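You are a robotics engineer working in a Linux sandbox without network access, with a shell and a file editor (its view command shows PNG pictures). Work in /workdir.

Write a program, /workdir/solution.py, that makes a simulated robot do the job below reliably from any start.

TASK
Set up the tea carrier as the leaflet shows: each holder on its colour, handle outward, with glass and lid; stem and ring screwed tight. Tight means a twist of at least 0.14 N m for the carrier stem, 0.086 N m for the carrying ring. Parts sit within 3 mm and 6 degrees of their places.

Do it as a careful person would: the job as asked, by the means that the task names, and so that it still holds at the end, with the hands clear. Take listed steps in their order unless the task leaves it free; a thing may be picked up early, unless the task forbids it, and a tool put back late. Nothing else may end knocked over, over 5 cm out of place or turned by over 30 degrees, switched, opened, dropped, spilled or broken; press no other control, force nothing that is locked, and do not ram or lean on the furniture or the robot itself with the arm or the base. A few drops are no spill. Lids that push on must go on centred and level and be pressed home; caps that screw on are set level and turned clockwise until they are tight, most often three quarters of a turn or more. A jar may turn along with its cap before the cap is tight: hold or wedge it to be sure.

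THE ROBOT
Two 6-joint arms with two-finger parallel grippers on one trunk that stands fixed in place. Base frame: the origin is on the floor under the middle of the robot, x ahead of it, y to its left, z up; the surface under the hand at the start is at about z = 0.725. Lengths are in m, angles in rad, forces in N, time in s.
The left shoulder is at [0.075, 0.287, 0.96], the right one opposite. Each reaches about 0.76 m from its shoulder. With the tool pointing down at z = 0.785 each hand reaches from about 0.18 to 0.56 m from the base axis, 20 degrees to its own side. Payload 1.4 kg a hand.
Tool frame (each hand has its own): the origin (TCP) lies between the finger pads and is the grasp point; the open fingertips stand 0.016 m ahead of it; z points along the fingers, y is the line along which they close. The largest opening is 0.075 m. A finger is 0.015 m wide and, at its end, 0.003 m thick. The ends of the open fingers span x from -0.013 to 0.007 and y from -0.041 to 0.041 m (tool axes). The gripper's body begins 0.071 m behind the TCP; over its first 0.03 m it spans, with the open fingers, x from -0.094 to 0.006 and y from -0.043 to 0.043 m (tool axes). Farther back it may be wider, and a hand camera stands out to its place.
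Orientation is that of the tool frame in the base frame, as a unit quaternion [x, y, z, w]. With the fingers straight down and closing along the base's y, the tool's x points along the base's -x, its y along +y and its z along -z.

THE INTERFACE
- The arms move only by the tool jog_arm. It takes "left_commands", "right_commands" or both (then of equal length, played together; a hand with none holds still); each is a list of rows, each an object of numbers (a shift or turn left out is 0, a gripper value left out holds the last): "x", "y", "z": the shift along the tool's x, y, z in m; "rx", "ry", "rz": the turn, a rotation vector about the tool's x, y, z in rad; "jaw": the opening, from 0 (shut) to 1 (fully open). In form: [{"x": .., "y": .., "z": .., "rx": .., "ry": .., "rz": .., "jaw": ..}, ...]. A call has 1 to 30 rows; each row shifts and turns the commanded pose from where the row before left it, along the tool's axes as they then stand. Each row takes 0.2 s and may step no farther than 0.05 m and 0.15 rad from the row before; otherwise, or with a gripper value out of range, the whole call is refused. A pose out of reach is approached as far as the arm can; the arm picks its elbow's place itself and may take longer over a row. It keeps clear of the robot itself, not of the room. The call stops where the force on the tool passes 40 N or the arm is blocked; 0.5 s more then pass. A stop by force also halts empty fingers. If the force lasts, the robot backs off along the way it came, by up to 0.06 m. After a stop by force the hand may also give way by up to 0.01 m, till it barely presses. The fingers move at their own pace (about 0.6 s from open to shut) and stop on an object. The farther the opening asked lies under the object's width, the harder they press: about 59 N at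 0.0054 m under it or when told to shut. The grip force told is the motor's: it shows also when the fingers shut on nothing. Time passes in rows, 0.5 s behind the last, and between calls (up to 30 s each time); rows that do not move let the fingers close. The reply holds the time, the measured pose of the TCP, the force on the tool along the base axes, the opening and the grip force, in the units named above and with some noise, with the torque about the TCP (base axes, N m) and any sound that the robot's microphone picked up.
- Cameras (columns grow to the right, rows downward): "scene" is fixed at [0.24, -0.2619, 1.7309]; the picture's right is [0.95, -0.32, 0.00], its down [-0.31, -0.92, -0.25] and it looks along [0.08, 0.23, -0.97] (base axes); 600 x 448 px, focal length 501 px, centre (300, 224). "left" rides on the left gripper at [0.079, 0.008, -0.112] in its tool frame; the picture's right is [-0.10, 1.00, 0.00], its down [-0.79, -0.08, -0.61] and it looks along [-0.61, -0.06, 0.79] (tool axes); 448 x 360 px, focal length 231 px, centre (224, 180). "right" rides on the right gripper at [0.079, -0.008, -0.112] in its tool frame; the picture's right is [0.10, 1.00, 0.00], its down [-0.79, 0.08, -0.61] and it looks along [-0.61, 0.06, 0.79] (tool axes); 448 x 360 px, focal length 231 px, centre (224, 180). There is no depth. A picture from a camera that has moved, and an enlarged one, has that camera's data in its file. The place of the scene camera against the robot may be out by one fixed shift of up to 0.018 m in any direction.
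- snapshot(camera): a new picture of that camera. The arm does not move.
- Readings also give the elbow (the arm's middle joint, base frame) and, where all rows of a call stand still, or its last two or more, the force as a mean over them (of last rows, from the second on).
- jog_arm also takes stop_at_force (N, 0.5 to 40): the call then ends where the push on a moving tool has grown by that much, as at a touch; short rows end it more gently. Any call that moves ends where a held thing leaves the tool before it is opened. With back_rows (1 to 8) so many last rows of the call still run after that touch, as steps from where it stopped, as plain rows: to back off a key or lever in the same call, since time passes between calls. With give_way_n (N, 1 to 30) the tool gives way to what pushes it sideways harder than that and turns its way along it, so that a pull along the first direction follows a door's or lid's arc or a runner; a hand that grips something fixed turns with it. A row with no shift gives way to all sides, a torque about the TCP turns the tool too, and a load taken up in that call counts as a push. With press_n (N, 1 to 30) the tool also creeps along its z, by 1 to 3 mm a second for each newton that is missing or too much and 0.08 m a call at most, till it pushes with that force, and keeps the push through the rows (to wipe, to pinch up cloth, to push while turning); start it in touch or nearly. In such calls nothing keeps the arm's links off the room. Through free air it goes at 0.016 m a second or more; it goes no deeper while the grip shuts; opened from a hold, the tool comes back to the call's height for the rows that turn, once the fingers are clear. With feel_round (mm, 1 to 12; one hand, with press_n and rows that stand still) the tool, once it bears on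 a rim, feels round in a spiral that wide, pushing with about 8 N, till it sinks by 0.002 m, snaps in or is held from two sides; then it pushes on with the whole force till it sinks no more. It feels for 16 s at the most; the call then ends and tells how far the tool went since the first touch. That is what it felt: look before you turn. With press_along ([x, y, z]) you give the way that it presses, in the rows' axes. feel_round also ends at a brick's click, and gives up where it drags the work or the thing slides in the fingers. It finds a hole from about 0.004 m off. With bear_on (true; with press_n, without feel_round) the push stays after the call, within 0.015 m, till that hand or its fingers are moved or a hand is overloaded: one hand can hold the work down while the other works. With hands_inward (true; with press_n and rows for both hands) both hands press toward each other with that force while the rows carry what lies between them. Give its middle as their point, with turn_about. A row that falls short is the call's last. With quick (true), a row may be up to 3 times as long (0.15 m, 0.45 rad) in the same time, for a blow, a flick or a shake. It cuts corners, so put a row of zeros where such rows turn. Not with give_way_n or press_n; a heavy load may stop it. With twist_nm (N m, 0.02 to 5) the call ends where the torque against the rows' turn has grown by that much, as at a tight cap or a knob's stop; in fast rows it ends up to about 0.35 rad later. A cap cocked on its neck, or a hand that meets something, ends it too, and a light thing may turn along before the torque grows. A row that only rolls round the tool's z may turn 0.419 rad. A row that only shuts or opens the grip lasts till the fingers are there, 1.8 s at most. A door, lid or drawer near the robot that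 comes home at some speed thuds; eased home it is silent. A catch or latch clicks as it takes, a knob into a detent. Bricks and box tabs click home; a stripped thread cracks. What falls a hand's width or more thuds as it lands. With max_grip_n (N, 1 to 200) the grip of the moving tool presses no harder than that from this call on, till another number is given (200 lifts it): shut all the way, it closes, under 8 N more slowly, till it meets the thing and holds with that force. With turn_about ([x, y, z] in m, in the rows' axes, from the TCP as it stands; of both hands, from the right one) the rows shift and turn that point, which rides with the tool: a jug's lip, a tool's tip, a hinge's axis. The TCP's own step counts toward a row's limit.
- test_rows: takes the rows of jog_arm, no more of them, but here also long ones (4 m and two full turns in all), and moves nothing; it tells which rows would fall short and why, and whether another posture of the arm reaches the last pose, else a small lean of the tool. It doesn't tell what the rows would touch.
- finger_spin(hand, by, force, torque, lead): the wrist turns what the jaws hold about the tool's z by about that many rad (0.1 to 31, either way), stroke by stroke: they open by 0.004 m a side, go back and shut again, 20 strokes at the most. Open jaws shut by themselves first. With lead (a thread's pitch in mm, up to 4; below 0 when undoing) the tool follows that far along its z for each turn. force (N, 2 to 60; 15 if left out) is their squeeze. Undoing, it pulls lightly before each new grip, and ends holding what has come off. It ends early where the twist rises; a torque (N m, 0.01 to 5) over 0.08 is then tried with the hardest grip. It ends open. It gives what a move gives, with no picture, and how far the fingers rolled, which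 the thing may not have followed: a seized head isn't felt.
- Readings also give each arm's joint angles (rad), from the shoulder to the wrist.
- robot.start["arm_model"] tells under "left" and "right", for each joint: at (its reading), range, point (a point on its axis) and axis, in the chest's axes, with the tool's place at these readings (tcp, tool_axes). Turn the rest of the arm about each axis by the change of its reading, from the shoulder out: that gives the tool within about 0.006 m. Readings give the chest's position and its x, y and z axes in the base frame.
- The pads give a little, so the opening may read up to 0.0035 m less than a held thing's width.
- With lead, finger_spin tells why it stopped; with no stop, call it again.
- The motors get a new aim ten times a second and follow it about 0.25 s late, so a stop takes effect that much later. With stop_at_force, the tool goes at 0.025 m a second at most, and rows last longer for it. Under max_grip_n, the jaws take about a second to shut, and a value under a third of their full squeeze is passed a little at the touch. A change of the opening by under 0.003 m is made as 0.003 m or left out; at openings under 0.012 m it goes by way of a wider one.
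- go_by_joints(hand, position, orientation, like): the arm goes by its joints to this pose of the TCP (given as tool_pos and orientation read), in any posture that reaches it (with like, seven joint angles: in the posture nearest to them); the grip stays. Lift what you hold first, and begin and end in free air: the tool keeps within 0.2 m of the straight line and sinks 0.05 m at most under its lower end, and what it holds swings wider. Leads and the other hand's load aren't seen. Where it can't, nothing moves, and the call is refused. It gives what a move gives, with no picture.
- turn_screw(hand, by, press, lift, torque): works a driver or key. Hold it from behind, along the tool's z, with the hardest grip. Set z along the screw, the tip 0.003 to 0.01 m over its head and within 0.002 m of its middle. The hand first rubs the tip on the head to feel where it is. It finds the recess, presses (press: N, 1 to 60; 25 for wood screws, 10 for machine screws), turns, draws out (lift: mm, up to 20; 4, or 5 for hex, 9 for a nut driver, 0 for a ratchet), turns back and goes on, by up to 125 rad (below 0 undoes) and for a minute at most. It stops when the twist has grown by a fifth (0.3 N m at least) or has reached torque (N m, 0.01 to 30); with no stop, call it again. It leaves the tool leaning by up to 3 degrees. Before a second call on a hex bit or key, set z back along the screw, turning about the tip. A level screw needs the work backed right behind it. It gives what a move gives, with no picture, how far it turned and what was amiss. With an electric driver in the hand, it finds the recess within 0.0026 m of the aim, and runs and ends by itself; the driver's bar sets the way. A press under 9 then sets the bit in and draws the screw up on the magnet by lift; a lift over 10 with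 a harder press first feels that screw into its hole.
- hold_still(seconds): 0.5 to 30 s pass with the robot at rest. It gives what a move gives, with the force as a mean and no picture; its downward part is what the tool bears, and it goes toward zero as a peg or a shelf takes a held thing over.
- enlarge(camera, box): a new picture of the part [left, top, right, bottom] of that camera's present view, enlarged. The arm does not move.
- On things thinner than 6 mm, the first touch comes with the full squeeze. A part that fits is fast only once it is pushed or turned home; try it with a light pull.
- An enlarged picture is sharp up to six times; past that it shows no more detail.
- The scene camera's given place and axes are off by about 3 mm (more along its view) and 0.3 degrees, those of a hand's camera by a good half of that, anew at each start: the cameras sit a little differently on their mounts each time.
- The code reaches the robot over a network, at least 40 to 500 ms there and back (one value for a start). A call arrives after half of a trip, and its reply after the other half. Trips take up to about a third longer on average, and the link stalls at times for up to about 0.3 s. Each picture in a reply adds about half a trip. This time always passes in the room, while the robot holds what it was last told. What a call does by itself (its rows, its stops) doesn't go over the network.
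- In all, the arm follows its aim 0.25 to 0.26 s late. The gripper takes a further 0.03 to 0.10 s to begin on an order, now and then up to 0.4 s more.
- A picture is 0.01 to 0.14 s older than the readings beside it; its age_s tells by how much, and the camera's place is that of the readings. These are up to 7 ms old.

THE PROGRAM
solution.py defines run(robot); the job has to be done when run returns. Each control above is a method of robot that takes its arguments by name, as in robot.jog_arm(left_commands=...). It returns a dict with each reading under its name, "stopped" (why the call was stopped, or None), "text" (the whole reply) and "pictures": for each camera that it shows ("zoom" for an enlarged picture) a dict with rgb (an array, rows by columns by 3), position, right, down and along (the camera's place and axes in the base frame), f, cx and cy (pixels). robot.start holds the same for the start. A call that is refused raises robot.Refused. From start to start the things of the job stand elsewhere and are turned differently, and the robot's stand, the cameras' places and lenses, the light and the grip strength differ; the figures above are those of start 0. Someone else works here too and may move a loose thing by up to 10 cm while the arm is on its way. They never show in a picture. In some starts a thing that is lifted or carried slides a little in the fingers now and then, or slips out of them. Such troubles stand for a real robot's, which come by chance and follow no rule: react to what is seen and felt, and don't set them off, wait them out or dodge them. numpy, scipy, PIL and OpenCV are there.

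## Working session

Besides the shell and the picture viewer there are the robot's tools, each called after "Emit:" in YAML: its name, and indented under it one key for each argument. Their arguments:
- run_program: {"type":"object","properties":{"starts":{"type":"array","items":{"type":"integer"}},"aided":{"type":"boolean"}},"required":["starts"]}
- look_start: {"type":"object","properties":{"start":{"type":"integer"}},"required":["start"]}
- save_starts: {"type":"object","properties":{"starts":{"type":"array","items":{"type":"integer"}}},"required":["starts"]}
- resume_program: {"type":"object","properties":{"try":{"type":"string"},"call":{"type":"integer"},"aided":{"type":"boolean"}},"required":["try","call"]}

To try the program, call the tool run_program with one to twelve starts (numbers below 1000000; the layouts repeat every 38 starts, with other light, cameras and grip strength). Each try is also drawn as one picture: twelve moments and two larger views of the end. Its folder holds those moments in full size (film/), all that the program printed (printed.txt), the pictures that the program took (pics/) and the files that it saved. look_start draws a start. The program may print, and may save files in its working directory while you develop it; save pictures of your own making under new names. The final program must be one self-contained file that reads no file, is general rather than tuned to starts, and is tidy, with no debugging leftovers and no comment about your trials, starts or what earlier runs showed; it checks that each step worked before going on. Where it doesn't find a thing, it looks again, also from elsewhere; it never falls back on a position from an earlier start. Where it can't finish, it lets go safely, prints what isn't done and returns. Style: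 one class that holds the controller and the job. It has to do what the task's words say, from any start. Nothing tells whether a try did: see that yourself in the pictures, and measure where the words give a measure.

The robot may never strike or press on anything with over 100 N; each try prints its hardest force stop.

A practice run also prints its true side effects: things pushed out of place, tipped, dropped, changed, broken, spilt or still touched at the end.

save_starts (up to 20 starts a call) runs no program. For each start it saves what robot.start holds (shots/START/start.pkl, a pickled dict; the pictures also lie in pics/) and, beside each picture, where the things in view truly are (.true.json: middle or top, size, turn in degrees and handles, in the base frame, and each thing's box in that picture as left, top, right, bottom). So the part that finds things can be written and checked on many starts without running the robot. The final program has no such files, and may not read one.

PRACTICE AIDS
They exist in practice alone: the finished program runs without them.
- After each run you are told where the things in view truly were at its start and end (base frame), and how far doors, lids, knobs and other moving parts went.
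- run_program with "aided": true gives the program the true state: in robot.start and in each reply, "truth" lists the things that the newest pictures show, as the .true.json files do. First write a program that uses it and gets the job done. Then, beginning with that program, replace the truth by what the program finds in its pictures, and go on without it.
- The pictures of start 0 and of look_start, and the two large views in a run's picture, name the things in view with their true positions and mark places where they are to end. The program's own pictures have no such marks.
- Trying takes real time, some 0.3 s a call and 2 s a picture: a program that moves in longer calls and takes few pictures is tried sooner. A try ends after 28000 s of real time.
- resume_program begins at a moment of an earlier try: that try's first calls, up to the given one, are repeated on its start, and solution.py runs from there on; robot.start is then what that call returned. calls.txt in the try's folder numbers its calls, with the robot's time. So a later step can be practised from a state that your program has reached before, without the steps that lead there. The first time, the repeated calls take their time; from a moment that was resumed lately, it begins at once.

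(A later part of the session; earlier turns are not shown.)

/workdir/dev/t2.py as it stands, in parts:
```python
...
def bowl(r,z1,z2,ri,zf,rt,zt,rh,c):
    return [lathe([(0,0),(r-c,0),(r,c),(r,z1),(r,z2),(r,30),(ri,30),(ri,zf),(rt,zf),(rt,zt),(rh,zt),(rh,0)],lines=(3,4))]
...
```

Emit:
run_program:
  starts: [300,261,272,283,294,305,316,327,338,349]
  aided: false

```text
start 300: the program ran to its end; ended at 2525 s after 1153 calls; force stops 0; side effects: none; picture: runs/038_start300/film.png
truly, at the start (base frame, m): tea carrier middle [0.345, -0.1, 0.734], turned -92.0 degrees; red glass holder middle [0.357, 0.078, 0.743], turned 35.0 degrees; small tea glass middle [0.236, -0.297, 0.764], turned -145.0 degrees; tea lid middle [0.531, 0.067, 0.738], turned -93.0 degrees; yellow glass holder middle [0.266, 0.169, 0.743], turned 41.0 degrees; small tea glass middle [0.485, -0.377, 0.764], turned -48.0 degrees; tea lid middle [0.515, -0.023, 0.738], turned -88.0 degrees; green glass holder middle [0.266, 0.079, 0.743], turned 47.0 degrees; small tea glass middle [0.431, -0.261, 0.764], turned 22.0 degrees; tea lid middle [0.528, -0.104, 0.738], turned -92.0 degrees; blue glass holder middle [0.445, 0.08, 0.743], turned 53.0 degrees; small tea glass middle [0.262, -0.398, 0.764], turned 52.0 degrees; tea lid middle [0.509, -0.178, 0.738], turned -96.0 degrees; white glass holder middle [0.383, 0.199, 0.743], turned 10.0 degrees; small tea glass middle [0.315, -0.274, 0.764], turned 90.0 degrees; tea lid middle [0.519, -0.276, 0.738], turned -96.0 degrees
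truly, at the end (base frame, m): tea carrier middle [0.345, -0.101, 0.734], turned -92.0 degrees; red glass holder middle [0.27, -0.098, 0.747], turned 178.0 degrees; small tea glass middle [0.326, -0.037, 0.772], turned -120.0 degrees; tea lid middle [0.399, -0.063, 0.819], turned -109.0 degrees; yellow glass holder middle [0.319, -0.17, 0.747], turned -113.0 degrees; small tea glass middle [0.322, -0.163, 0.772], turned -5.0 degrees; tea lid middle [0.398, -0.141, 0.819], turned -126.0 degrees; green glass holder middle [0.404, -0.147, 0.747], turned -38.0 degrees; small tea glass middle [0.279, -0.099, 0.772], turned 80.0 degrees; tea lid middle [0.325, -0.037, 0.819], turned -48.0 degrees; blue glass holder middle [0.406, -0.059, 0.747], turned 36.0 degrees; small tea glass middle [0.4, -0.064, 0.772], turned 126.0 degrees; tea lid middle [0.28, -0.099, 0.819], turned -49.0 degrees; white glass holder middle [0.324, -0.029, 0.747], turned 106.0 degrees; small tea glass middle [0.397, -0.141, 0.772], turned 93.0 degrees; tea lid middle [0.322, -0.163, 0.819], turned -89.0 degrees
Dropped on purpose: glass for the blue place
Mishap: test drop
The stem is tight at 0.33 N m
Dropped on purpose: bowl
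Mishap: test drop
Dropped on purpose: ring
Mishap: test drop
The ring is tight at 0.29 N m
Not done: nothing

start 261: the program ran to its end; ended at 2418 s after 1170 calls; force stops 0; side effects: none; picture: runs/038_start261/film.png
truly, at the start (base frame, m): tea carrier middle [0.332, -0.093, 0.734], turned -91.0 degrees; red glass holder middle [0.359, 0.062, 0.743], turned 8.0 degrees; small tea glass middle [0.238, -0.28, 0.764], turned -91.0 degrees; tea lid middle [0.548, 0.136, 0.738], turned -152.0 degrees; yellow glass holder middle [0.258, 0.165, 0.743], turned 170.0 degrees; small tea glass middle [0.55, -0.345, 0.764], turned -21.0 degrees; tea lid middle [0.567, 0.007, 0.738], turned -72.0 degrees; green glass holder middle [0.256, 0.072, 0.743], turned 26.0 degrees; small tea glass middle [0.421, -0.272, 0.764], turned 11.0 degrees; tea lid middle [0.531, -0.08, 0.738], turned -69.0 degrees; blue glass holder middle [0.461, 0.074, 0.743], turned 73.0 degrees; small tea glass middle [0.219, -0.352, 0.764], turned -166.0 degrees; tea lid middle [0.533, -0.165, 0.738], turned -91.0 degrees; white glass holder middle [0.359, 0.209, 0.743], turned -124.0 degrees; small tea glass middle [0.299, -0.373, 0.764], turned -106.0 degrees; tea lid middle [0.515, -0.245, 0.738], turned 67.0 degrees
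truly, at the end (base frame, m): tea carrier middle [0.332, -0.093, 0.734], turned -91.0 degrees; red glass holder middle [0.258, -0.091, 0.747], turned 178.0 degrees; small tea glass middle [0.312, -0.031, 0.772], turned -54.0 degrees; tea lid middle [0.387, -0.061, 0.823], turned -176.0 degrees; yellow glass holder middle [0.307, -0.164, 0.747], turned -109.0 degrees; small tea glass middle [0.266, -0.092, 0.772], turned 15.0 degrees; tea lid middle [0.313, -0.031, 0.819], turned -104.0 degrees; green glass holder middle [0.391, -0.138, 0.747], turned -38.0 degrees; small tea glass middle [0.31, -0.155, 0.772], turned 33.0 degrees; tea lid middle [0.385, -0.133, 0.819], turned -76.0 degrees; blue glass holder middle [0.394, -0.051, 0.747], turned 35.0 degrees; small tea glass middle [0.384, -0.133, 0.772], turned 177.0 degrees; tea lid middle [0.311, -0.155, 0.819], turned -79.0 degrees; white glass holder middle [0.31, -0.022, 0.747], turned 106.0 degrees; small tea glass middle [0.387, -0.057, 0.772], turned -61.0 degrees; tea lid middle [0.266, -0.092, 0.819], turned 107.0 degrees
Dropped on purpose: lid for the blue place
Mishap: test drop
The stem is tight at 0.52 N m
Dropped on purpose: cover
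Mishap: test drop
Dropped on purpose: ring
Mishap: test drop
The ring is tight at 0.25 N m
Not done: nothing

start 272: the program ran to its end; ended at 3581 s after 1194 calls; force stops 0; side effects: none; picture: runs/038_start272/film.png
truly, at the start (base frame, m): tea carrier middle [0.385, -0.045, 0.734], turned -88.0 degrees; red glass holder middle [0.377, 0.118, 0.743], turned 121.0 degrees; small tea glass middle [0.274, -0.21, 0.764], turned -57.0 degrees; tea lid middle [0.568, 0.152, 0.738], turned -87.0 degrees; yellow glass holder middle [0.316, 0.208, 0.743], turned -1.0 degrees; small tea glass middle [0.407, -0.209, 0.764], turned -93.0 degrees; tea lid middle [0.562, 0.072, 0.738], turned -82.0 degrees; green glass holder middle [0.286, 0.123, 0.743], turned 109.0 degrees; small tea glass middle [0.541, -0.211, 0.764], turned -109.0 degrees; tea lid middle [0.577, -0.015, 0.738], turned -66.0 degrees; blue glass holder middle [0.475, 0.12, 0.743], turned 42.0 degrees; small tea glass middle [0.306, -0.326, 0.764], turned 20.0 degrees; tea lid middle [0.569, -0.116, 0.738], turned 140.0 degrees; white glass holder middle [0.405, 0.219, 0.743], turned 55.0 degrees; small tea glass middle [0.427, -0.305, 0.764], turned 73.0 degrees; tea lid middle [0.616, -0.212, 0.738], turned 90.0 degrees
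truly, at the end (base frame, m): tea carrier middle [0.385, -0.045, 0.734], turned -89.0 degrees; red glass holder middle [0.311, -0.046, 0.747], turned -178.0 degrees; small tea glass middle [0.363, 0.018, 0.772], turned -24.0 degrees; tea lid middle [0.32, -0.046, 0.819], turned -116.0 degrees; yellow glass holder middle [0.364, -0.116, 0.747], turned -106.0 degrees; small tea glass middle [0.319, -0.046, 0.772], turned -63.0 degrees; tea lid middle [0.366, -0.109, 0.819], turned -119.0 degrees; green glass holder middle [0.446, -0.086, 0.747], turned -34.0 degrees; small tea glass middle [0.366, -0.108, 0.772], turned -76.0 degrees; tea lid middle [0.438, -0.006, 0.819], turned -69.0 degrees; blue glass holder middle [0.445, 0.0, 0.747], turned 37.0 degrees; small tea glass middle [0.438, -0.005, 0.772], turned 67.0 degrees; tea lid middle [0.439, -0.083, 0.819], turned 146.0 degrees; white glass holder middle [0.36, 0.025, 0.747], turned 109.0 degrees; small tea glass middle [0.44, -0.082, 0.772], turned 80.0 degrees; tea lid middle [0.362, 0.017, 0.819], turned 129.0 degrees
Dropped on purpose: stem
Mishap: test drop
The stem is tight at 0.30 N m
Dropped on purpose: cover
Mishap: test drop
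Mishap: no hand can bring the cover to its place
Mishap: no hand can bring the cover to its place
Mishap: the cover is not where it was
Mishap: the cover is not where it was
Mishap: the cover is not where it was
Mishap: no hand can bring the cover to its place
Mishap: no hand can bring the cover to its place
Mishap: no hand can bring the cover to its place
Mishap: no hand can bring the cover to its place
  return _methods._mean(a, axis=axis, dtype=dtype,
  ret = ret.dtype.type(ret / rcount)
Mishap: the cover is not where it was
Mishap: no hand can bring the cover to its place
Mishap: no hand can bring the cover to its place
Mishap: no hand can bring the cover to its place
Mishap: no hand can bring the cover to its place
Mishap: no hand can bring the cover to its place
Stopped: the step with the cover could not be finished
Not done: cover, ring

start 283: the program ran to its end; ended at 4564 s after 1393 calls; force stops 0; side effects: tr bowl is still touched; picture: runs/038_start283/film.png
truly, at the start (base frame, m): tea carrier middle [0.419, -0.05, 0.734], turned -90.0 degrees; red glass holder middle [0.384, 0.125, 0.743], turned 126.0 degrees; small tea glass middle [0.274, -0.233, 0.764], turned -24.0 degrees; tea lid middle [0.586, 0.122, 0.738], turned -81.0 degrees; yellow glass holder middle [0.282, 0.221, 0.743], turned -55.0 degrees; small tea glass middle [0.373, -0.219, 0.764], turned -113.0 degrees; tea lid middle [0.596, 0.034, 0.738], turned -96.0 degrees; green glass holder middle [0.291, 0.112, 0.743], turned 79.0 degrees; small tea glass middle [0.496, -0.218, 0.764], turned 104.0 degrees; tea lid middle [0.594, -0.04, 0.738], turned -92.0 degrees; blue glass holder middle [0.493, 0.104, 0.743], turned 86.0 degrees; small tea glass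 middle [0.27, -0.33, 0.764], turned -106.0 degrees; tea lid middle [0.587, -0.119, 0.738], turned -171.0 degrees; white glass holder middle [0.393, 0.225, 0.743], turned -8.0 degrees; small tea glass middle [0.35, -0.324, 0.764], turned 155.0 degrees; tea lid middle [0.555, -0.318, 0.738], turned -76.0 degrees
truly, at the end (base frame, m): tea carrier middle [0.419, -0.05, 0.734], turned -90.0 degrees; red glass holder middle [0.344, -0.05, 0.747], turned 179.0 degrees; small tea glass middle [0.399, 0.014, 0.772], turned 4.0 degrees; tea lid middle [0.473, -0.088, 0.819], turned -108.0 degrees; yellow glass holder middle [0.396, -0.12, 0.747], turned -108.0 degrees; small tea glass middle [0.399, -0.111, 0.772], turned -123.0 degrees; tea lid middle [0.474, -0.012, 0.819], turned -141.0 degrees; green glass holder middle [0.48, -0.094, 0.747], turned -36.0 degrees; small tea glass middle [0.353, -0.051, 0.772], turned 141.0 degrees; tea lid middle [0.4, -0.112, 0.819], turned -111.0 degrees; blue glass holder middle [0.48, -0.006, 0.747], turned 36.0 degrees; small tea glass middle [0.472, -0.089, 0.772], turned -74.0 degrees; tea lid middle [0.352, -0.05, 0.819], turned -150.0 degrees; white glass holder middle [0.397, 0.022, 0.747], turned 108.0 degrees; small tea glass middle [0.474, -0.011, 0.772], turned -161.0 degrees; tea lid middle [0.401, 0.014, 0.819], turned -82.0 degrees
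Mishap: the holder for the blue place is not where it was
Dropped on purpose: lid for the green place
Mishap: test drop
The stem is tight at 0.54 N m
Dropped on purpose: bowl
Mishap: test drop
Mishap: no hand can bring the bowl to its place
Mishap: no hand can bring the lid for the red place to its place
Mishap: no hand can bring the lid for the red place to its place
Mishap: no hand can bring the lid for the red place to its place
Mishap: no hand can bring the lid for the red place to its place
Mishap: no hand can bring the lid for the red place to its place
Mishap: no hand can bring the lid for the red place to its place
Mishap: no hand can bring the lid for the red place to its place
Mishap: no hand can bring the lid for the red place to its place
Mishap: no hand can bring the lid for the red place to its place
Mishap: the lid for the red place is not where it was
Mishap: no hand can bring the lid for the red place to its place
Mishap: the lid for the red place is not where it was
Mishap: the lid for the red place is not where it was
Mishap: the lid for the red place is not where it was
Stopped: the step with the bowl could not be finished
Not done: lid for the red place, bowl, cover, ring

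start 294: the program ran to its end; ended at 5599 s after 1822 calls; force stops 0; side effects: none; picture: runs/038_start294/film.png
truly, at the start (base frame, m): tea carrier middle [0.44, -0.106, 0.734], turned -90.0 degrees; red glass holder middle [0.457, 0.078, 0.743], turned 35.0 degrees; small tea glass middle [0.341, -0.295, 0.764], turned -85.0 degrees; tea lid middle [0.636, 0.081, 0.738], turned -64.0 degrees; yellow glass holder middle [0.333, 0.173, 0.743], turned -2.0 degrees; small tea glass middle [0.416, -0.265, 0.764], turned -90.0 degrees; tea lid middle [0.593, -0.015, 0.738], turned 93.0 degrees; green glass holder middle [0.36, 0.081, 0.743], turned -5.0 degrees; small tea glass middle [0.536, -0.273, 0.764], turned 98.0 degrees; tea lid middle [0.609, -0.096, 0.738], turned -86.0 degrees; blue glass holder middle [0.545, 0.08, 0.743], turned 53.0 degrees; small tea glass middle [0.34, -0.405, 0.764], turned 107.0 degrees; tea lid middle [0.636, -0.198, 0.738], turned -104.0 degrees; white glass holder middle [0.454, 0.17, 0.743], turned 59.0 degrees; small tea glass middle [0.433, -0.387, 0.764], turned -92.0 degrees; tea lid middle [0.621, -0.291, 0.738], turned -65.0 degrees
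truly, at the end (base frame, m): tea carrier middle [0.44, -0.106, 0.734], turned -90.0 degrees; red glass holder middle [0.365, -0.106, 0.747], turned -180.0 degrees; small tea glass middle [0.494, -0.067, 0.772], turned -48.0 degrees; tea lid middle [0.494, -0.066, 0.819], turned -51.0 degrees; yellow glass holder middle [0.417, -0.176, 0.747], turned -109.0 degrees; small tea glass middle [0.373, -0.106, 0.772], turned -70.0 degrees; tea lid middle [0.493, -0.146, 0.819], turned 108.0 degrees; green glass holder middle [0.501, -0.15, 0.747], turned -37.0 degrees; small tea glass middle [0.42, -0.167, 0.772], turned 154.0 degrees; tea lid middle [0.419, -0.168, 0.819], turned -124.0 degrees; blue glass holder middle [0.501, -0.063, 0.747], turned 37.0 degrees; small tea glass middle [0.42, -0.044, 0.772], turned 175.0 degrees; tea lid middle [0.372, -0.106, 0.819], turned -87.0 degrees; white glass holder middle [0.418, -0.035, 0.747], turned 107.0 degrees; small tea glass middle [0.493, -0.145, 0.772], turned -65.0 degrees; tea lid middle [0.421, -0.043, 0.819], turned -27.0 degrees
Mishap: the holder for the white place is not where it was
Dropped on purpose: glass for the green place
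Mishap: test drop
Dropped on purpose: lid for the blue place
Mishap: test drop
The stem is tight at 0.35 N m
Dropped on purpose: ring
Mishap: test drop
Mishap: no hand can bring the ring to its place
Mishap: no hand can bring the ring to its place
Mishap: no hand can bring the ring to its place
Mishap: no hand can bring the ring to its place
Mishap: no hand can bring the ring to its place
Mishap: no hand can bring the ring to its place
Mishap: no hand can bring the ring to its place
  return _methods._mean(a, axis=axis, dtype=dtype,
  ret = ret.dtype.type(ret / rcount)
The ring is tight at 0.22 N m
Not done: nothing

start 305: the program ran to its end; ended at 3504 s after 1172 calls; force stops 0; side effects: none; picture: runs/038_start305/film.png
truly, at the start (base frame, m): tea carrier middle [0.465, -0.007, 0.734], turned -89.0 degrees; red glass holder middle [0.457, 0.178, 0.743], turned 35.0 degrees; small tea glass middle [0.346, -0.164, 0.764], turned -55.0 degrees; tea lid middle [0.653, 0.181, 0.738], turned -84.0 degrees; yellow glass holder middle [0.358, 0.282, 0.743], turned 105.0 degrees; small tea glass middle [0.449, -0.185, 0.764], turned 80.0 degrees; tea lid middle [0.631, 0.082, 0.738], turned 19.0 degrees; green glass holder middle [0.356, 0.153, 0.743], turned 39.0 degrees; small tea glass middle [0.528, -0.163, 0.764], turned -104.0 degrees; tea lid middle [0.63, 0.005, 0.738], turned -90.0 degrees; blue glass holder middle [0.548, 0.177, 0.743], turned 56.0 degrees; small tea glass middle [0.342, -0.3, 0.764], turned 25.0 degrees; tea lid middle [0.656, -0.079, 0.738], turned 142.0 degrees; white glass holder middle [0.454, 0.27, 0.743], turned 59.0 degrees; small tea glass middle [0.46, -0.279, 0.764], turned -82.0 degrees; tea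 lid middle [0.679, -0.184, 0.738], turned -15.0 degrees
truly, at the end (base frame, m): tea carrier middle [0.465, -0.007, 0.734], turned -89.0 degrees; red glass holder middle [0.391, -0.009, 0.747], turned -179.0 degrees; small tea glass middle [0.517, 0.032, 0.772], turned -40.0 degrees; tea lid middle [0.447, -0.071, 0.819], turned -119.0 degrees; yellow glass holder middle [0.443, -0.079, 0.747], turned -107.0 degrees; small tea glass middle [0.52, -0.046, 0.772], turned 134.0 degrees; tea lid middle [0.519, 0.032, 0.819], turned 6.0 degrees; green glass holder middle [0.526, -0.05, 0.747], turned -36.0 degrees; small tea glass middle [0.446, -0.071, 0.772], turned -126.0 degrees; tea lid middle [0.519, -0.045, 0.819], turned -115.0 degrees; blue glass holder middle [0.525, 0.038, 0.747], turned 37.0 degrees; tea lid middle [0.446, 0.058, 0.819], turned 149.0 degrees; white glass holder middle [0.442, 0.063, 0.747], turned 111.0 degrees; small tea glass middle [0.399, -0.009, 0.772], turned -39.0 degrees; tea lid middle [0.398, -0.01, 0.819], turned 38.0 degrees; carrier sugar bowl middle [0.441, 0.019, 0.823], turned -155.0 degrees
Mishap: the glass for the yellow place is not where it was
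The stem is tight at 0.47 N m
Dropped on purpose: bowl
Mishap: test drop
Mishap: the lid for the red place is not where it was
Mishap: no hand can bring the lid for the red place to its place
Mishap: the lid for the red place is not where it was
Mishap: no hand can bring the lid for the red place to its place
Mishap: the lid for the red place is not where it was
Mishap: no hand can bring the lid for the red place to its place
Mishap: no hand can bring the lid for the red place to its place
Mishap: the lid for the red place is not where it was
Mishap: the lid for the red place is not where it was
Mishap: the lid for the red place is not where it was
Stopped: the step with the bowl could not be finished
Not done: lid for the red place, bowl, cover, ring

start 316: the program ran to its end; ended at 6658 s after 1664 calls; force stops 0; side effects: none; picture: runs/038_start316/film.png
truly, at the start (base frame, m): tea carrier middle [0.289, 0.017, 0.734], turned -90.0 degrees; red glass holder middle [0.307, 0.183, 0.743], turned 40.0 degrees; small tea glass middle [0.2, -0.16, 0.764], turned -88.0 degrees; tea lid middle [0.497, 0.183, 0.738], turned -102.0 degrees; yellow glass holder middle [0.199, 0.288, 0.743], turned 66.0 degrees; small tea glass middle [0.285, -0.135, 0.764], turned -174.0 degrees; tea lid middle [0.461, 0.089, 0.738], turned -80.0 degrees; green glass holder middle [0.206, 0.189, 0.743], turned 41.0 degrees; small tea glass middle [0.359, -0.146, 0.764], turned -95.0 degrees; tea lid middle [0.445, 0.007, 0.738], turned 90.0 degrees; blue glass holder middle [0.396, 0.179, 0.743], turned 68.0 degrees; small tea glass middle [0.198, -0.252, 0.764], turned 153.0 degrees; tea lid middle [0.48, -0.083, 0.738], turned 27.0 degrees; white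 glass holder middle [0.38, 0.276, 0.743], turned 93.0 degrees; small tea glass middle [0.288, -0.225, 0.764], turned -90.0 degrees; tea lid middle [0.438, -0.185, 0.738], turned -85.0 degrees
truly, at the end (base frame, m): tea carrier middle [0.289, 0.017, 0.734], turned -90.0 degrees; red glass holder middle [0.215, 0.017, 0.747], turned -179.0 degrees; small tea glass middle [0.222, 0.017, 0.772], turned -48.0 degrees; tea lid middle [0.223, 0.016, 0.819], turned -151.0 degrees; yellow glass holder middle [0.266, -0.054, 0.747], turned -107.0 degrees; tea lid middle [0.268, -0.046, 0.819], turned -138.0 degrees; green glass holder middle [0.331, -0.032, 0.753], turned -148.0 degrees; small tea glass middle [0.386, -0.085, 0.747], turned 101.0 degrees; tea lid middle [0.479, -0.066, 0.739], turned 73.0 degrees; blue glass holder middle [0.349, 0.062, 0.747], turned 40.0 degrees; small tea glass middle [0.268, 0.08, 0.772], turned 127.0 degrees; tea lid middle [0.385, -0.14, 0.739], turned 18.0 degrees; white glass holder middle [0.266, 0.088, 0.747], turned 109.0 degrees; small tea glass middle [0.342, 0.057, 0.772], turned -63.0 degrees; tea lid middle [0.342, 0.056, 0.819], turned -58.0 degrees; carrier sugar bowl middle [0.638, 0.268, 0.74], turned -135.0 degrees
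Dropped on purpose: holder for the red place
Mishap: test drop
Dropped on purpose: lid for the green place
Mishap: test drop
Mishap: the right hand does not get to its place
Mishap: no hand can bring the holder for the green place to its place
Mishap: no hand can bring the holder for the green place to its place
Mishap: no hand can bring the holder for the green place to its place
Mishap: the holder for the green place is not where it was
Mishap: the holder for the green place is not where it was
Mishap: the holder for the green place is not where it was
Mishap: the holder for the green place is not where it was
Mishap: the holder for the green place is not where it was
Mishap: the holder for the green place is not where it was
Mishap: the fingers missed the holder for the green place
Mishap: the holder for the green place is not where it was
Mishap: the holder for the green place is not where it was
Mishap: the holder for the green place is not where it was
Mishap: the holder for the green place is not where it was
Mishap: the holder for the green place is not where it was
Mishap: the holder for the green place is not where it was
Mishap: the holder for the green place is not where it was
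Mishap: the holder for the green place is not where it was
Mishap: the holder for the green place is not where it was
Mishap: the holder for the green place is not where it was
Stopped: the step with the lid could not be finished
Not done: holder for the green place, glass for the green place, lid for the green place, lid for the white place, stem, bowl, cover, ring

start 327: the program ran to its end; ended at 3359 s after 1167 calls; force stops 0; side effects: none; picture: runs/038_start327/film.png
truly, at the start (base frame, m): tea carrier middle [0.37, -0.003, 0.734], turned -84.0 degrees; red glass holder middle [0.343, 0.171, 0.743], turned 35.0 degrees; small tea glass middle [0.258, -0.23, 0.764], turned 86.0 degrees; tea lid middle [0.546, 0.176, 0.738], turned -79.0 degrees; yellow glass holder middle [0.263, 0.279, 0.743], turned -177.0 degrees; small tea glass middle [0.282, -0.162, 0.764], turned -90.0 degrees; tea lid middle [0.532, 0.08, 0.738], turned -86.0 degrees; green glass holder middle [0.244, 0.199, 0.743], turned 168.0 degrees; small tea glass middle [0.41, -0.17, 0.764], turned 158.0 degrees; tea lid middle [0.531, -0.003, 0.738], turned -88.0 degrees; blue glass holder middle [0.44, 0.175, 0.743], turned 83.0 degrees; small tea glass middle [0.271, -0.302, 0.764], turned -84.0 degrees; tea lid middle [0.539, -0.091, 0.738], turned -90.0 degrees; white glass holder middle [0.36, 0.271, 0.743], turned 56.0 degrees; small tea glass middle [0.357, -0.291, 0.764], turned 45.0 degrees; tea lid middle [0.508, -0.167, 0.738], turned -85.0 degrees
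truly, at the end (base frame, m): tea carrier middle [0.37, -0.003, 0.734], turned -84.0 degrees; red glass holder middle [0.296, -0.011, 0.747], turned -174.0 degrees; small tea glass middle [0.42, 0.041, 0.772], turned 108.0 degrees; tea lid middle [0.429, -0.037, 0.819], turned -83.0 degrees; yellow glass holder middle [0.354, -0.076, 0.747], turned -103.0 degrees; small tea glass middle [0.305, -0.009, 0.772], turned -73.0 degrees; tea lid middle [0.357, -0.069, 0.819], turned -149.0 degrees; green glass holder middle [0.435, -0.041, 0.747], turned -31.0 degrees; small tea glass middle [0.427, -0.037, 0.772], turned 169.0 degrees; tea lid middle [0.344, 0.059, 0.819], turned -85.0 degrees; blue glass holder middle [0.426, 0.047, 0.747], turned 43.0 degrees; small tea glass middle [0.343, 0.058, 0.772], turned 3.0 degrees; tea lid middle [0.421, 0.04, 0.819], turned -69.0 degrees; white glass holder middle [0.34, 0.066, 0.747], turned 114.0 degrees; small tea glass middle [0.356, -0.068, 0.772], turned 78.0 degrees; tea lid middle [0.304, -0.01, 0.819], turned -60.0 degrees
Mishap: the lid for the green place is not where it was
Dropped on purpose: lid for the green place
Mishap: test drop
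Mishap: the lid for the green place is not where it was
Mishap: the lid for the green place is not where it was
Mishap: no hand can bring the lid for the green place to its place
The stem is tight at 0.51 N m
Dropped on purpose: ring
Mishap: test drop
Stopped: the ring was not found
Not done: ring

start 338: the program ran to its end; ended at 2415 s after 1095 calls; force stops 0; side effects: none; picture: runs/038_start338/film.png
truly, at the start (base frame, m): tea carrier middle [0.345, -0.1, 0.734], turned -92.0 degrees; red glass holder middle [0.357, 0.078, 0.743], turned 35.0 degrees; small tea glass middle [0.236, -0.297, 0.764], turned -145.0 degrees; tea lid middle [0.531, 0.067, 0.738], turned -93.0 degrees; yellow glass holder middle [0.266, 0.169, 0.743], turned 41.0 degrees; small tea glass middle [0.485, -0.377, 0.764], turned -48.0 degrees; tea lid middle [0.515, -0.023, 0.738], turned -88.0 degrees; green glass holder middle [0.266, 0.079, 0.743], turned 47.0 degrees; small tea glass middle [0.431, -0.261, 0.764], turned 22.0 degrees; tea lid middle [0.528, -0.104, 0.738], turned -92.0 degrees; blue glass holder middle [0.445, 0.08, 0.743], turned 53.0 degrees; small tea glass middle [0.262, -0.398, 0.764], turned 52.0 degrees; tea lid middle [0.509, -0.178, 0.738], turned -96.0 degrees; white glass holder middle [0.383, 0.199, 0.743], turned 10.0 degrees; small tea glass middle [0.315, -0.274, 0.764], turned 90.0 degrees; tea lid middle [0.519, -0.276, 0.738], turned -96.0 degrees
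truly, at the end (base frame, m): tea carrier middle [0.345, -0.099, 0.734], turned -92.0 degrees; red glass holder middle [0.27, -0.096, 0.747], turned 177.0 degrees; small tea glass middle [0.327, -0.034, 0.772], turned -109.0 degrees; tea lid middle [0.328, -0.035, 0.819], turned -117.0 degrees; yellow glass holder middle [0.319, -0.169, 0.747], turned -110.0 degrees; tea lid middle [0.4, -0.061, 0.819], turned -104.0 degrees; green glass holder middle [0.403, -0.144, 0.747], turned -38.0 degrees; tea lid middle [0.396, -0.139, 0.819], turned -81.0 degrees; blue glass holder middle [0.407, -0.057, 0.747], turned 34.0 degrees; small tea glass middle [0.396, -0.139, 0.772], turned 158.0 degrees; tea lid middle [0.28, -0.096, 0.819], turned -79.0 degrees; white glass holder middle [0.325, -0.027, 0.747], turned 105.0 degrees; small tea glass middle [0.279, -0.096, 0.772], turned 119.0 degrees; tea lid middle [0.322, -0.16, 0.819], turned -57.0 degrees; carrier sugar bowl middle [0.345, -0.099, 0.873], turned -135.0 degrees; copper bowl cover middle [0.345, -0.099, 0.893], turned -55.0 degrees
Mishap: the holder for the white place is not where it was
Dropped on purpose: glass for the yellow place
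Mishap: test drop
The stem is tight at 0.43 N m
Dropped on purpose: cover
Mishap: test drop
Dropped on purpose: ring
Mishap: test drop
The ring is tight at 0.34 N m
Not done: nothing

start 349: the program ran to its end; ended at 2765 s after 1108 calls; force stops 0; side effects: none; picture: runs/038_start349/film.png
truly, at the start (base frame, m): tea carrier middle [0.316, -0.083, 0.734], turned -91.0 degrees; red glass holder middle [0.357, 0.078, 0.743], turned 35.0 degrees; small tea glass middle [0.251, -0.262, 0.764], turned 133.0 degrees; tea lid middle [0.53, 0.075, 0.738], turned -90.0 degrees; yellow glass holder middle [0.242, 0.187, 0.743], turned 15.0 degrees; small tea glass middle [0.348, -0.241, 0.764], turned -87.0 degrees; tea lid middle [0.507, -0.012, 0.738], turned -7.0 degrees; green glass holder middle [0.26, 0.089, 0.743], turned 51.0 degrees; small tea glass middle [0.445, -0.246, 0.764], turned 5.0 degrees; tea lid middle [0.536, -0.103, 0.738], turned -109.0 degrees; blue glass holder middle [0.445, 0.08, 0.743], turned 53.0 degrees; small tea glass middle [0.273, -0.356, 0.764], turned -162.0 degrees; tea lid middle [0.552, -0.213, 0.738], turned -111.0 degrees; white glass holder middle [0.37, 0.182, 0.743], turned 120.0 degrees; small tea glass middle [0.351, -0.387, 0.764], turned -84.0 degrees; tea lid middle [0.531, -0.394, 0.738], turned 56.0 degrees
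truly, at the end (base frame, m): tea carrier middle [0.316, -0.082, 0.734], turned -91.0 degrees; red glass holder middle [0.241, -0.08, 0.747], turned 179.0 degrees; tea lid middle [0.371, -0.045, 0.819], turned -96.0 degrees; yellow glass holder middle [0.291, -0.152, 0.747], turned -110.0 degrees; small tea glass middle [0.369, -0.121, 0.772], turned -64.0 degrees; tea lid middle [0.37, -0.122, 0.819], turned -15.0 degrees; green glass holder middle [0.376, -0.127, 0.747], turned -37.0 degrees; tea lid middle [0.295, -0.144, 0.819], turned -98.0 degrees; blue glass holder middle [0.378, -0.039, 0.747], turned 36.0 degrees; small tea glass middle [0.298, -0.019, 0.772], turned -85.0 degrees; tea lid middle [0.25, -0.081, 0.819], turned -73.0 degrees; white glass holder middle [0.295, -0.011, 0.747], turned 107.0 degrees; tea lid middle [0.298, -0.019, 0.819], turned 102.0 degrees; carrier sugar bowl middle [0.317, -0.082, 0.873], turned 142.0 degrees; copper bowl cover middle [0.316, -0.082, 0.893], turned -28.0 degrees; carrier stem middle [0.316, -0.082, 0.823], turned -8.0 degrees
Dropped on purpose: holder for the blue place
Mishap: test drop
Mishap: the holder for the red place is not where it was
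The stem is tight at 0.43 N m
Dropped on purpose: bowl
Mishap: test drop
Mishap: the left arm was stopped: stopped in row 9 (left hand): the held thing left the tool; the commanded pose is now the measured one
Dropped on purpose: ring
Mishap: test drop
The ring is tight at 0.34 N m
Not done: nothing
```

```bash
cd /workdir
cp dev/clean_036.py solution.py
for s in 261 272 283 305 316 327 294; do echo == $s; grep -h "INJECT" runs/038_start$s/log.txt | cut -c1-120; done
python - <<'E'
import cv2,numpy as np,glob
ims=[]
for s in [261,272,283,305,316,327]:
    im=cv2.imread(sorted(glob.glob('/workdir/runs/038_start%d/film/*.png'%s))[-1]);im=cv2.resize(im,(600,448))
    cv2.putText(im,str(s),(10,30),0,1,(0,0,255),2);ims.append(im)
cv2.imwrite('/workdir/dev/m.png',cv2.resize(np.vstack([np.hstack(ims[i:i+3]) for i in (0,3)]),None,fx=.8,fy=.8,interpolation=cv2.INTER_AREA))
E
```

```text
== 261
411 t872 INJECT lid for the blue place 12 18 [-97.3 -96.6  73.4] [ -0.5   0.4 162.9]
744 t1521 INJECT cover 33 33 [ -0.4  -1.  213.8] [  1.8   0.2 140.1]
838 t1787 INJECT ring 19 28 [-42.7 -86.4 135. ] [  -5.2  -38.9 -104.7]
== 272
555 t1239 INJECT stem 14 24 [-45.8 110.8  61.2] [   1.3    0.7 -129.9]
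790 t1709 INJECT cover 25 34 [-23.8 -93.6 124.2] [ -0.    1.4 147. ]
== 283
436 t941 INJECT lid for the green place 9 20 [-150.9  -60.2   58.1] [  0.6   0.1 169. ]
710 t1449 INJECT bowl 24 28 [ 23.7 -22.9 209.5] [  1.    0.5 142.4]
== 305
712 t1436 INJECT bowl 24 27 [ 19.5 -20.7 209.2] [  0.9   0.9 142.3]
== 316
148 t377 INJECT holder for the red place 40 40 [62.9 -0.1 32.9] [-0.4  0.4 -0.1]
480 t1241 INJECT lid for the green place 17 17 [-54.8  39.7 104.5] [   0.1   -0.  -176.2]
== 327
447 t1001 INJECT lid for the green place 21 21 [-54.8  39.6 106.9] [  0.4  -0.1 173.6]
901 t2138 INJECT ring 22 25 [-35.7  22.2 194.8] [  4.7  -6.2 -15.3]
== 294
330 t799 INJECT glass for the green place 16 18 [-52.9  58.4  68.6] [  -0.7   -0.  -158.2]
499 t1207 INJECT lid for the blue place 10 20 [ -86.1 -129.2   50.6] [  0.3  -0.  166.1]
934 t2154 INJECT ring 27 30 [ 46.6   0.1 194.3] [  3.2  -6.2 -25.3]
```

View /workdir/dev/m.png

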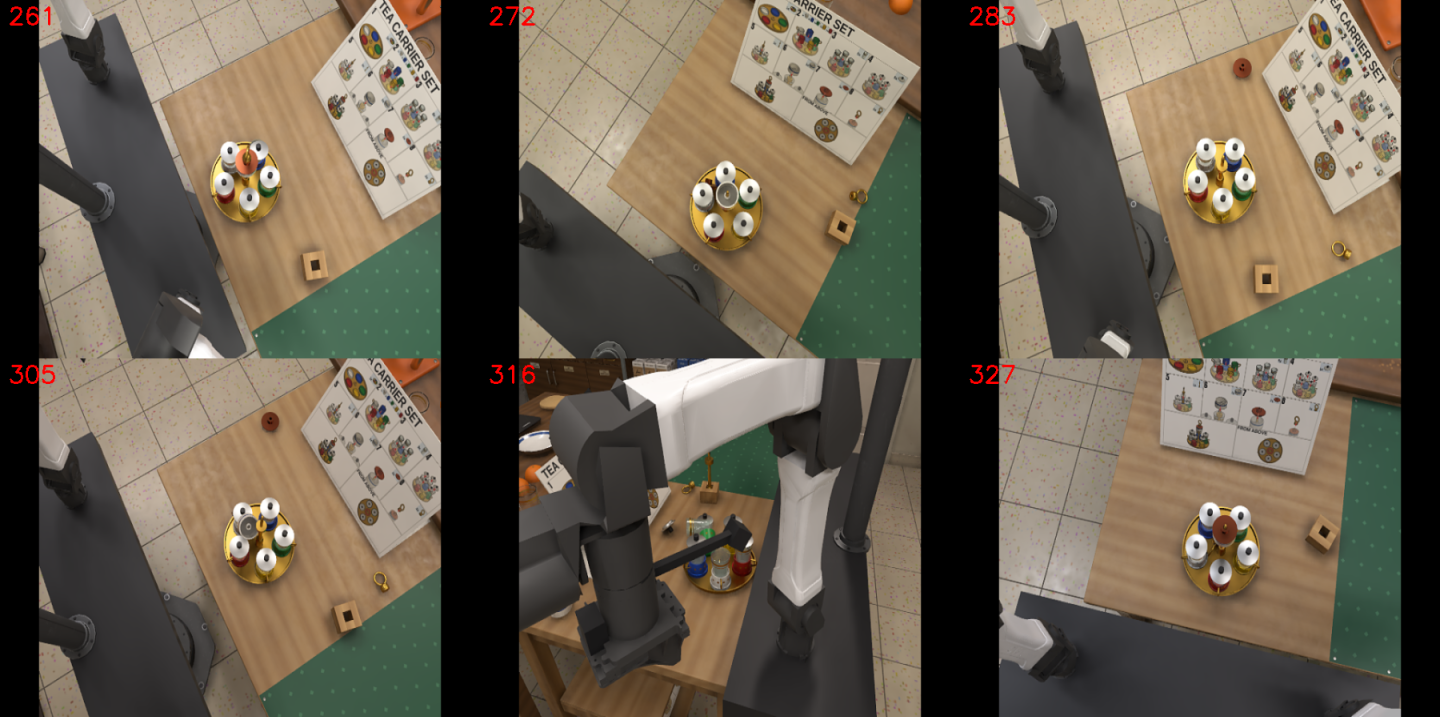

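```bash
cd /workdir; ls; wc -l src/*.py; diff -rq src dev/src_036; cmp solution.py dev/clean_036.py && echo same
```

```text
__pycache__
clean.py
dev
pics
runs
shots
solution.py
src
start0
tea.py
   141 src/a_geometry.py
   137 src/b_shapes.py
   245 src/c_pictures.py
   138 src/d_room.py
   271 src/e_filter.py
   211 src/f_moving.py
   184 src/g_survey.py
   420 src/h_handling.py
   153 src/i_job.py
     4 src/z_end.py
  1904 total
Files src/b_shapes.py and dev/src_036/b_shapes.py differ
Files src/c_pictures.py and dev/src_036/c_pictures.py differ
Files src/e_filter.py and dev/src_036/e_filter.py differ
Files src/g_survey.py and dev/src_036/g_survey.py differ
same
```

```bash
cd /workdir; cat src/i_job.py
```

```text
    # ------------------------------------------------------------ the steps of the leaflet

    def judge(self, part):
        """Marks a part as done if it shows on its seat. After a few tries the whole tolerance is granted."""
        pose = inv(part.seat) @ self.pose(part, self.tray)
        turn = change_between(np.eye(4), pose if part.kind == "holder" else aligned(pose[:3, 2]))[3:]
        misfit = max(norm(pose[:3, 3]) / (3 * MM), norm(turn) / (6 * DEGREE))
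        part.found = part.support > 0
        part.done = part.found and misfit < (1 if part.kind in THREADS else np.interp(part.tries, (2, 5), (0.6, 1)))
        self.say("JUDGED", part.name, part.done, round(part.support, 2), brief(pose), round(misfit, 2)) #DEV

    def carry_out(self, move):
        """Makes a planned move, unless a close look at the part calls for a new plan."""
        arm, part = move.arm, move.part
        self.say("PLAN", part.name, arm.name, move.cost, move.sort, np.degrees(np.arccos(-(self.pose(part) @ move.grasp)[2, 2]))) #DEV
        if move.cost == np.inf:
            part.found = False
            raise RuntimeError("no hand can bring the %s to its place" % part.name)
        if not self.approach(arm, part, move.grasp, 0.0 if move.sort == "drag" else part.grip.wide):
            return
        if move.sort == "drag":
            return self.drag(arm, part, move.grasp, move.goal)
        threaded = self.on_thread(part)
        self.take(arm, part, move.grasp)
        if not threaded:
            self.lift(arm)
            if move.sort == "relay":
                return self.set_down(arm, part, move.goal)
            start = THREADS[part.kind].start if part.kind in THREADS else 0.0
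            self.insert(arm, part, shift(start * UP) @ move.goal)
        part.tries += 1
        if part.kind in THREADS:
            self.screw(arm, part)
        else:
            self.release(arm, self.tray)
            part.pose[2, 3] = part.seat[2, 3]
        self.rise(arm, RISE)
        view = self.view_of(arm, part)
        self.watch_tray(view)
        self.fit_turn(view, part, 30)
        self.judge(part)

    def inspect(self, kind):
        """Looks at the tray from several sides: judges the parts of a kind anew, and checks that the rest is there."""
        placed = [part for part in self.parts if part.done]
        fresh = [part for part in placed if part.kind == kind]
        supports, exposures = np.zeros((2, len(placed)))
        for part in fresh:
            self.loosen(part, spreads(1, 1, 1, 1))
        for view in self.views_round(moved(self.pose(self.tray), SEAT_HEIGHTS[kind] * MM * UP), 3):
            self.watch_tray(view)
            supports = np.maximum(supports, [part.support for part in placed])
            exposures += [len(self.trace(view, part).points) for part in placed]
            for part in fresh:
                self.fit_turn(view, part, 30)
        for part, part.support, exposure in zip(placed, supports, exposures):
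            if part.kind == kind:
                self.judge(part)
            elif exposure > 250 and not part.support:
                self.say("MISSING", part.name, exposure) #DEV
                part.found = part.done = False

    def still_holds(self, arm):
        """Whether the load is still between the fingers, and shows there."""
        self.jog(arm, [], 0.0)
        try:
            self.watch_load(arm, self.picture(arm))
        except RuntimeError:
            return False
        return arm.opening > 2 * MM

    def let_go(self):
        """Sets down what a hand still holds, opens it and takes it up."""
        for arm in self.arms:
            part = arm.held
            if part and self.still_holds(arm):
                self.lift(arm)
                goals = (self.free_spots(part)[:, None] @ spin(2, YAWS) @ part.grip.rest).reshape(1, -1, 4, 4)
                costs = self.grasp_costs(arm, part, goals @ self.pose(arm, part), part.grip.loose, RISE)
                distances = norm((goals - self.pose(part))[..., :2, 3], axis=-1)
                self.set_down(arm, part, goals[0, np.argmin(costs + 10 * distances)])
            elif part:
                self.reset(part, None, self.pose(part), np.zeros(6))
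                arm.held, part.found = None, False
            if not arm.parked:
                if arm.opening > 2 * MM and self.reply[arm.name + "_grip_force"] > 5:
                    self.jog(arm, [], arm.opening + 0.025)
                if self.clearance(arm, self.true_joints(arm)[None], arm.opening, self.obstacles()) < 0.03:
                    self.jog(arm, self.way_up(arm, RISE))

    def next_parts(self, parts):
        """Those of the parts that come next: of the earliest step, and first any that lie astray on the tray."""
        todo = [part for part in parts if part.kind == parts[0].kind]
        return [part for part in todo if norm(self.pose(part, self.tray)[:2, 3]) < 0.12] or todo

    def complete(self, kind):
        """Does one step of the leaflet and inspects it. After a mishap it lets go, looks anew and goes on."""
        step = [k for k, part in enumerate(self.parts) if part.kind == kind]
        parts, troubled = self.parts[:step[-1] + 1], False
        for _ in range(4 * len(step) + 12):
            try:
                if troubled:
                    self.let_go()
                    self.find_tray(self.arms[0])
                    self.inspect(kind)
                    troubled = False
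                for part in self.parts:
                    if not part.found:
                        self.find(part)
                todo = [part for part in parts if not part.done]
                if todo:
                    self.carry_out(self.plan(self.next_parts(todo)))
                else:
                    self.inspect(kind)
                    if all(part.done for part in parts):
                        return
            except self.mishaps as mishap:
                print("Mishap:", mishap)
                self.say("MISHAP", mishap) #DEV
                for arm in self.arms:
                    arm.snags.append(self.pose(arm))
                troubled = True
        raise LookupError("the step with the %s could not be finished" % kind)

    def get_bearings(self):
        """Finds the tray, learns the errors of both arms on it, and finds the parts."""
        if self.tray.found: return #DEV
        for arm in self.arms:
            self.find_tray(arm)
            self.calibrate(arm)
        self.survey()

    def work(self):
        self.get_bearings()
        for kind in SEAT_HEIGHTS:
            self.checkpoint(kind) #DEV
            if all(part.done for part in self.parts if part.kind == kind): continue #DEV
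            self.complete(kind)

    def withdraw(self):
        self.let_go()
        for arm in self.arms:
            self.park(arm)

    def run(self):
        """Does the job, takes the hands clear even if it fails, and tells what is not done."""
        for phase in (self.work, self.withdraw):
            try:
                phase()
            except (LookupError, *self.mishaps) as mishap:
                print("Stopped:", mishap)
                self.say("STOPPED", traceback.format_exc()) #DEV
        print("Not done:", ", ".join(part.name for part in self.parts if not part.done) or "nothing")
```

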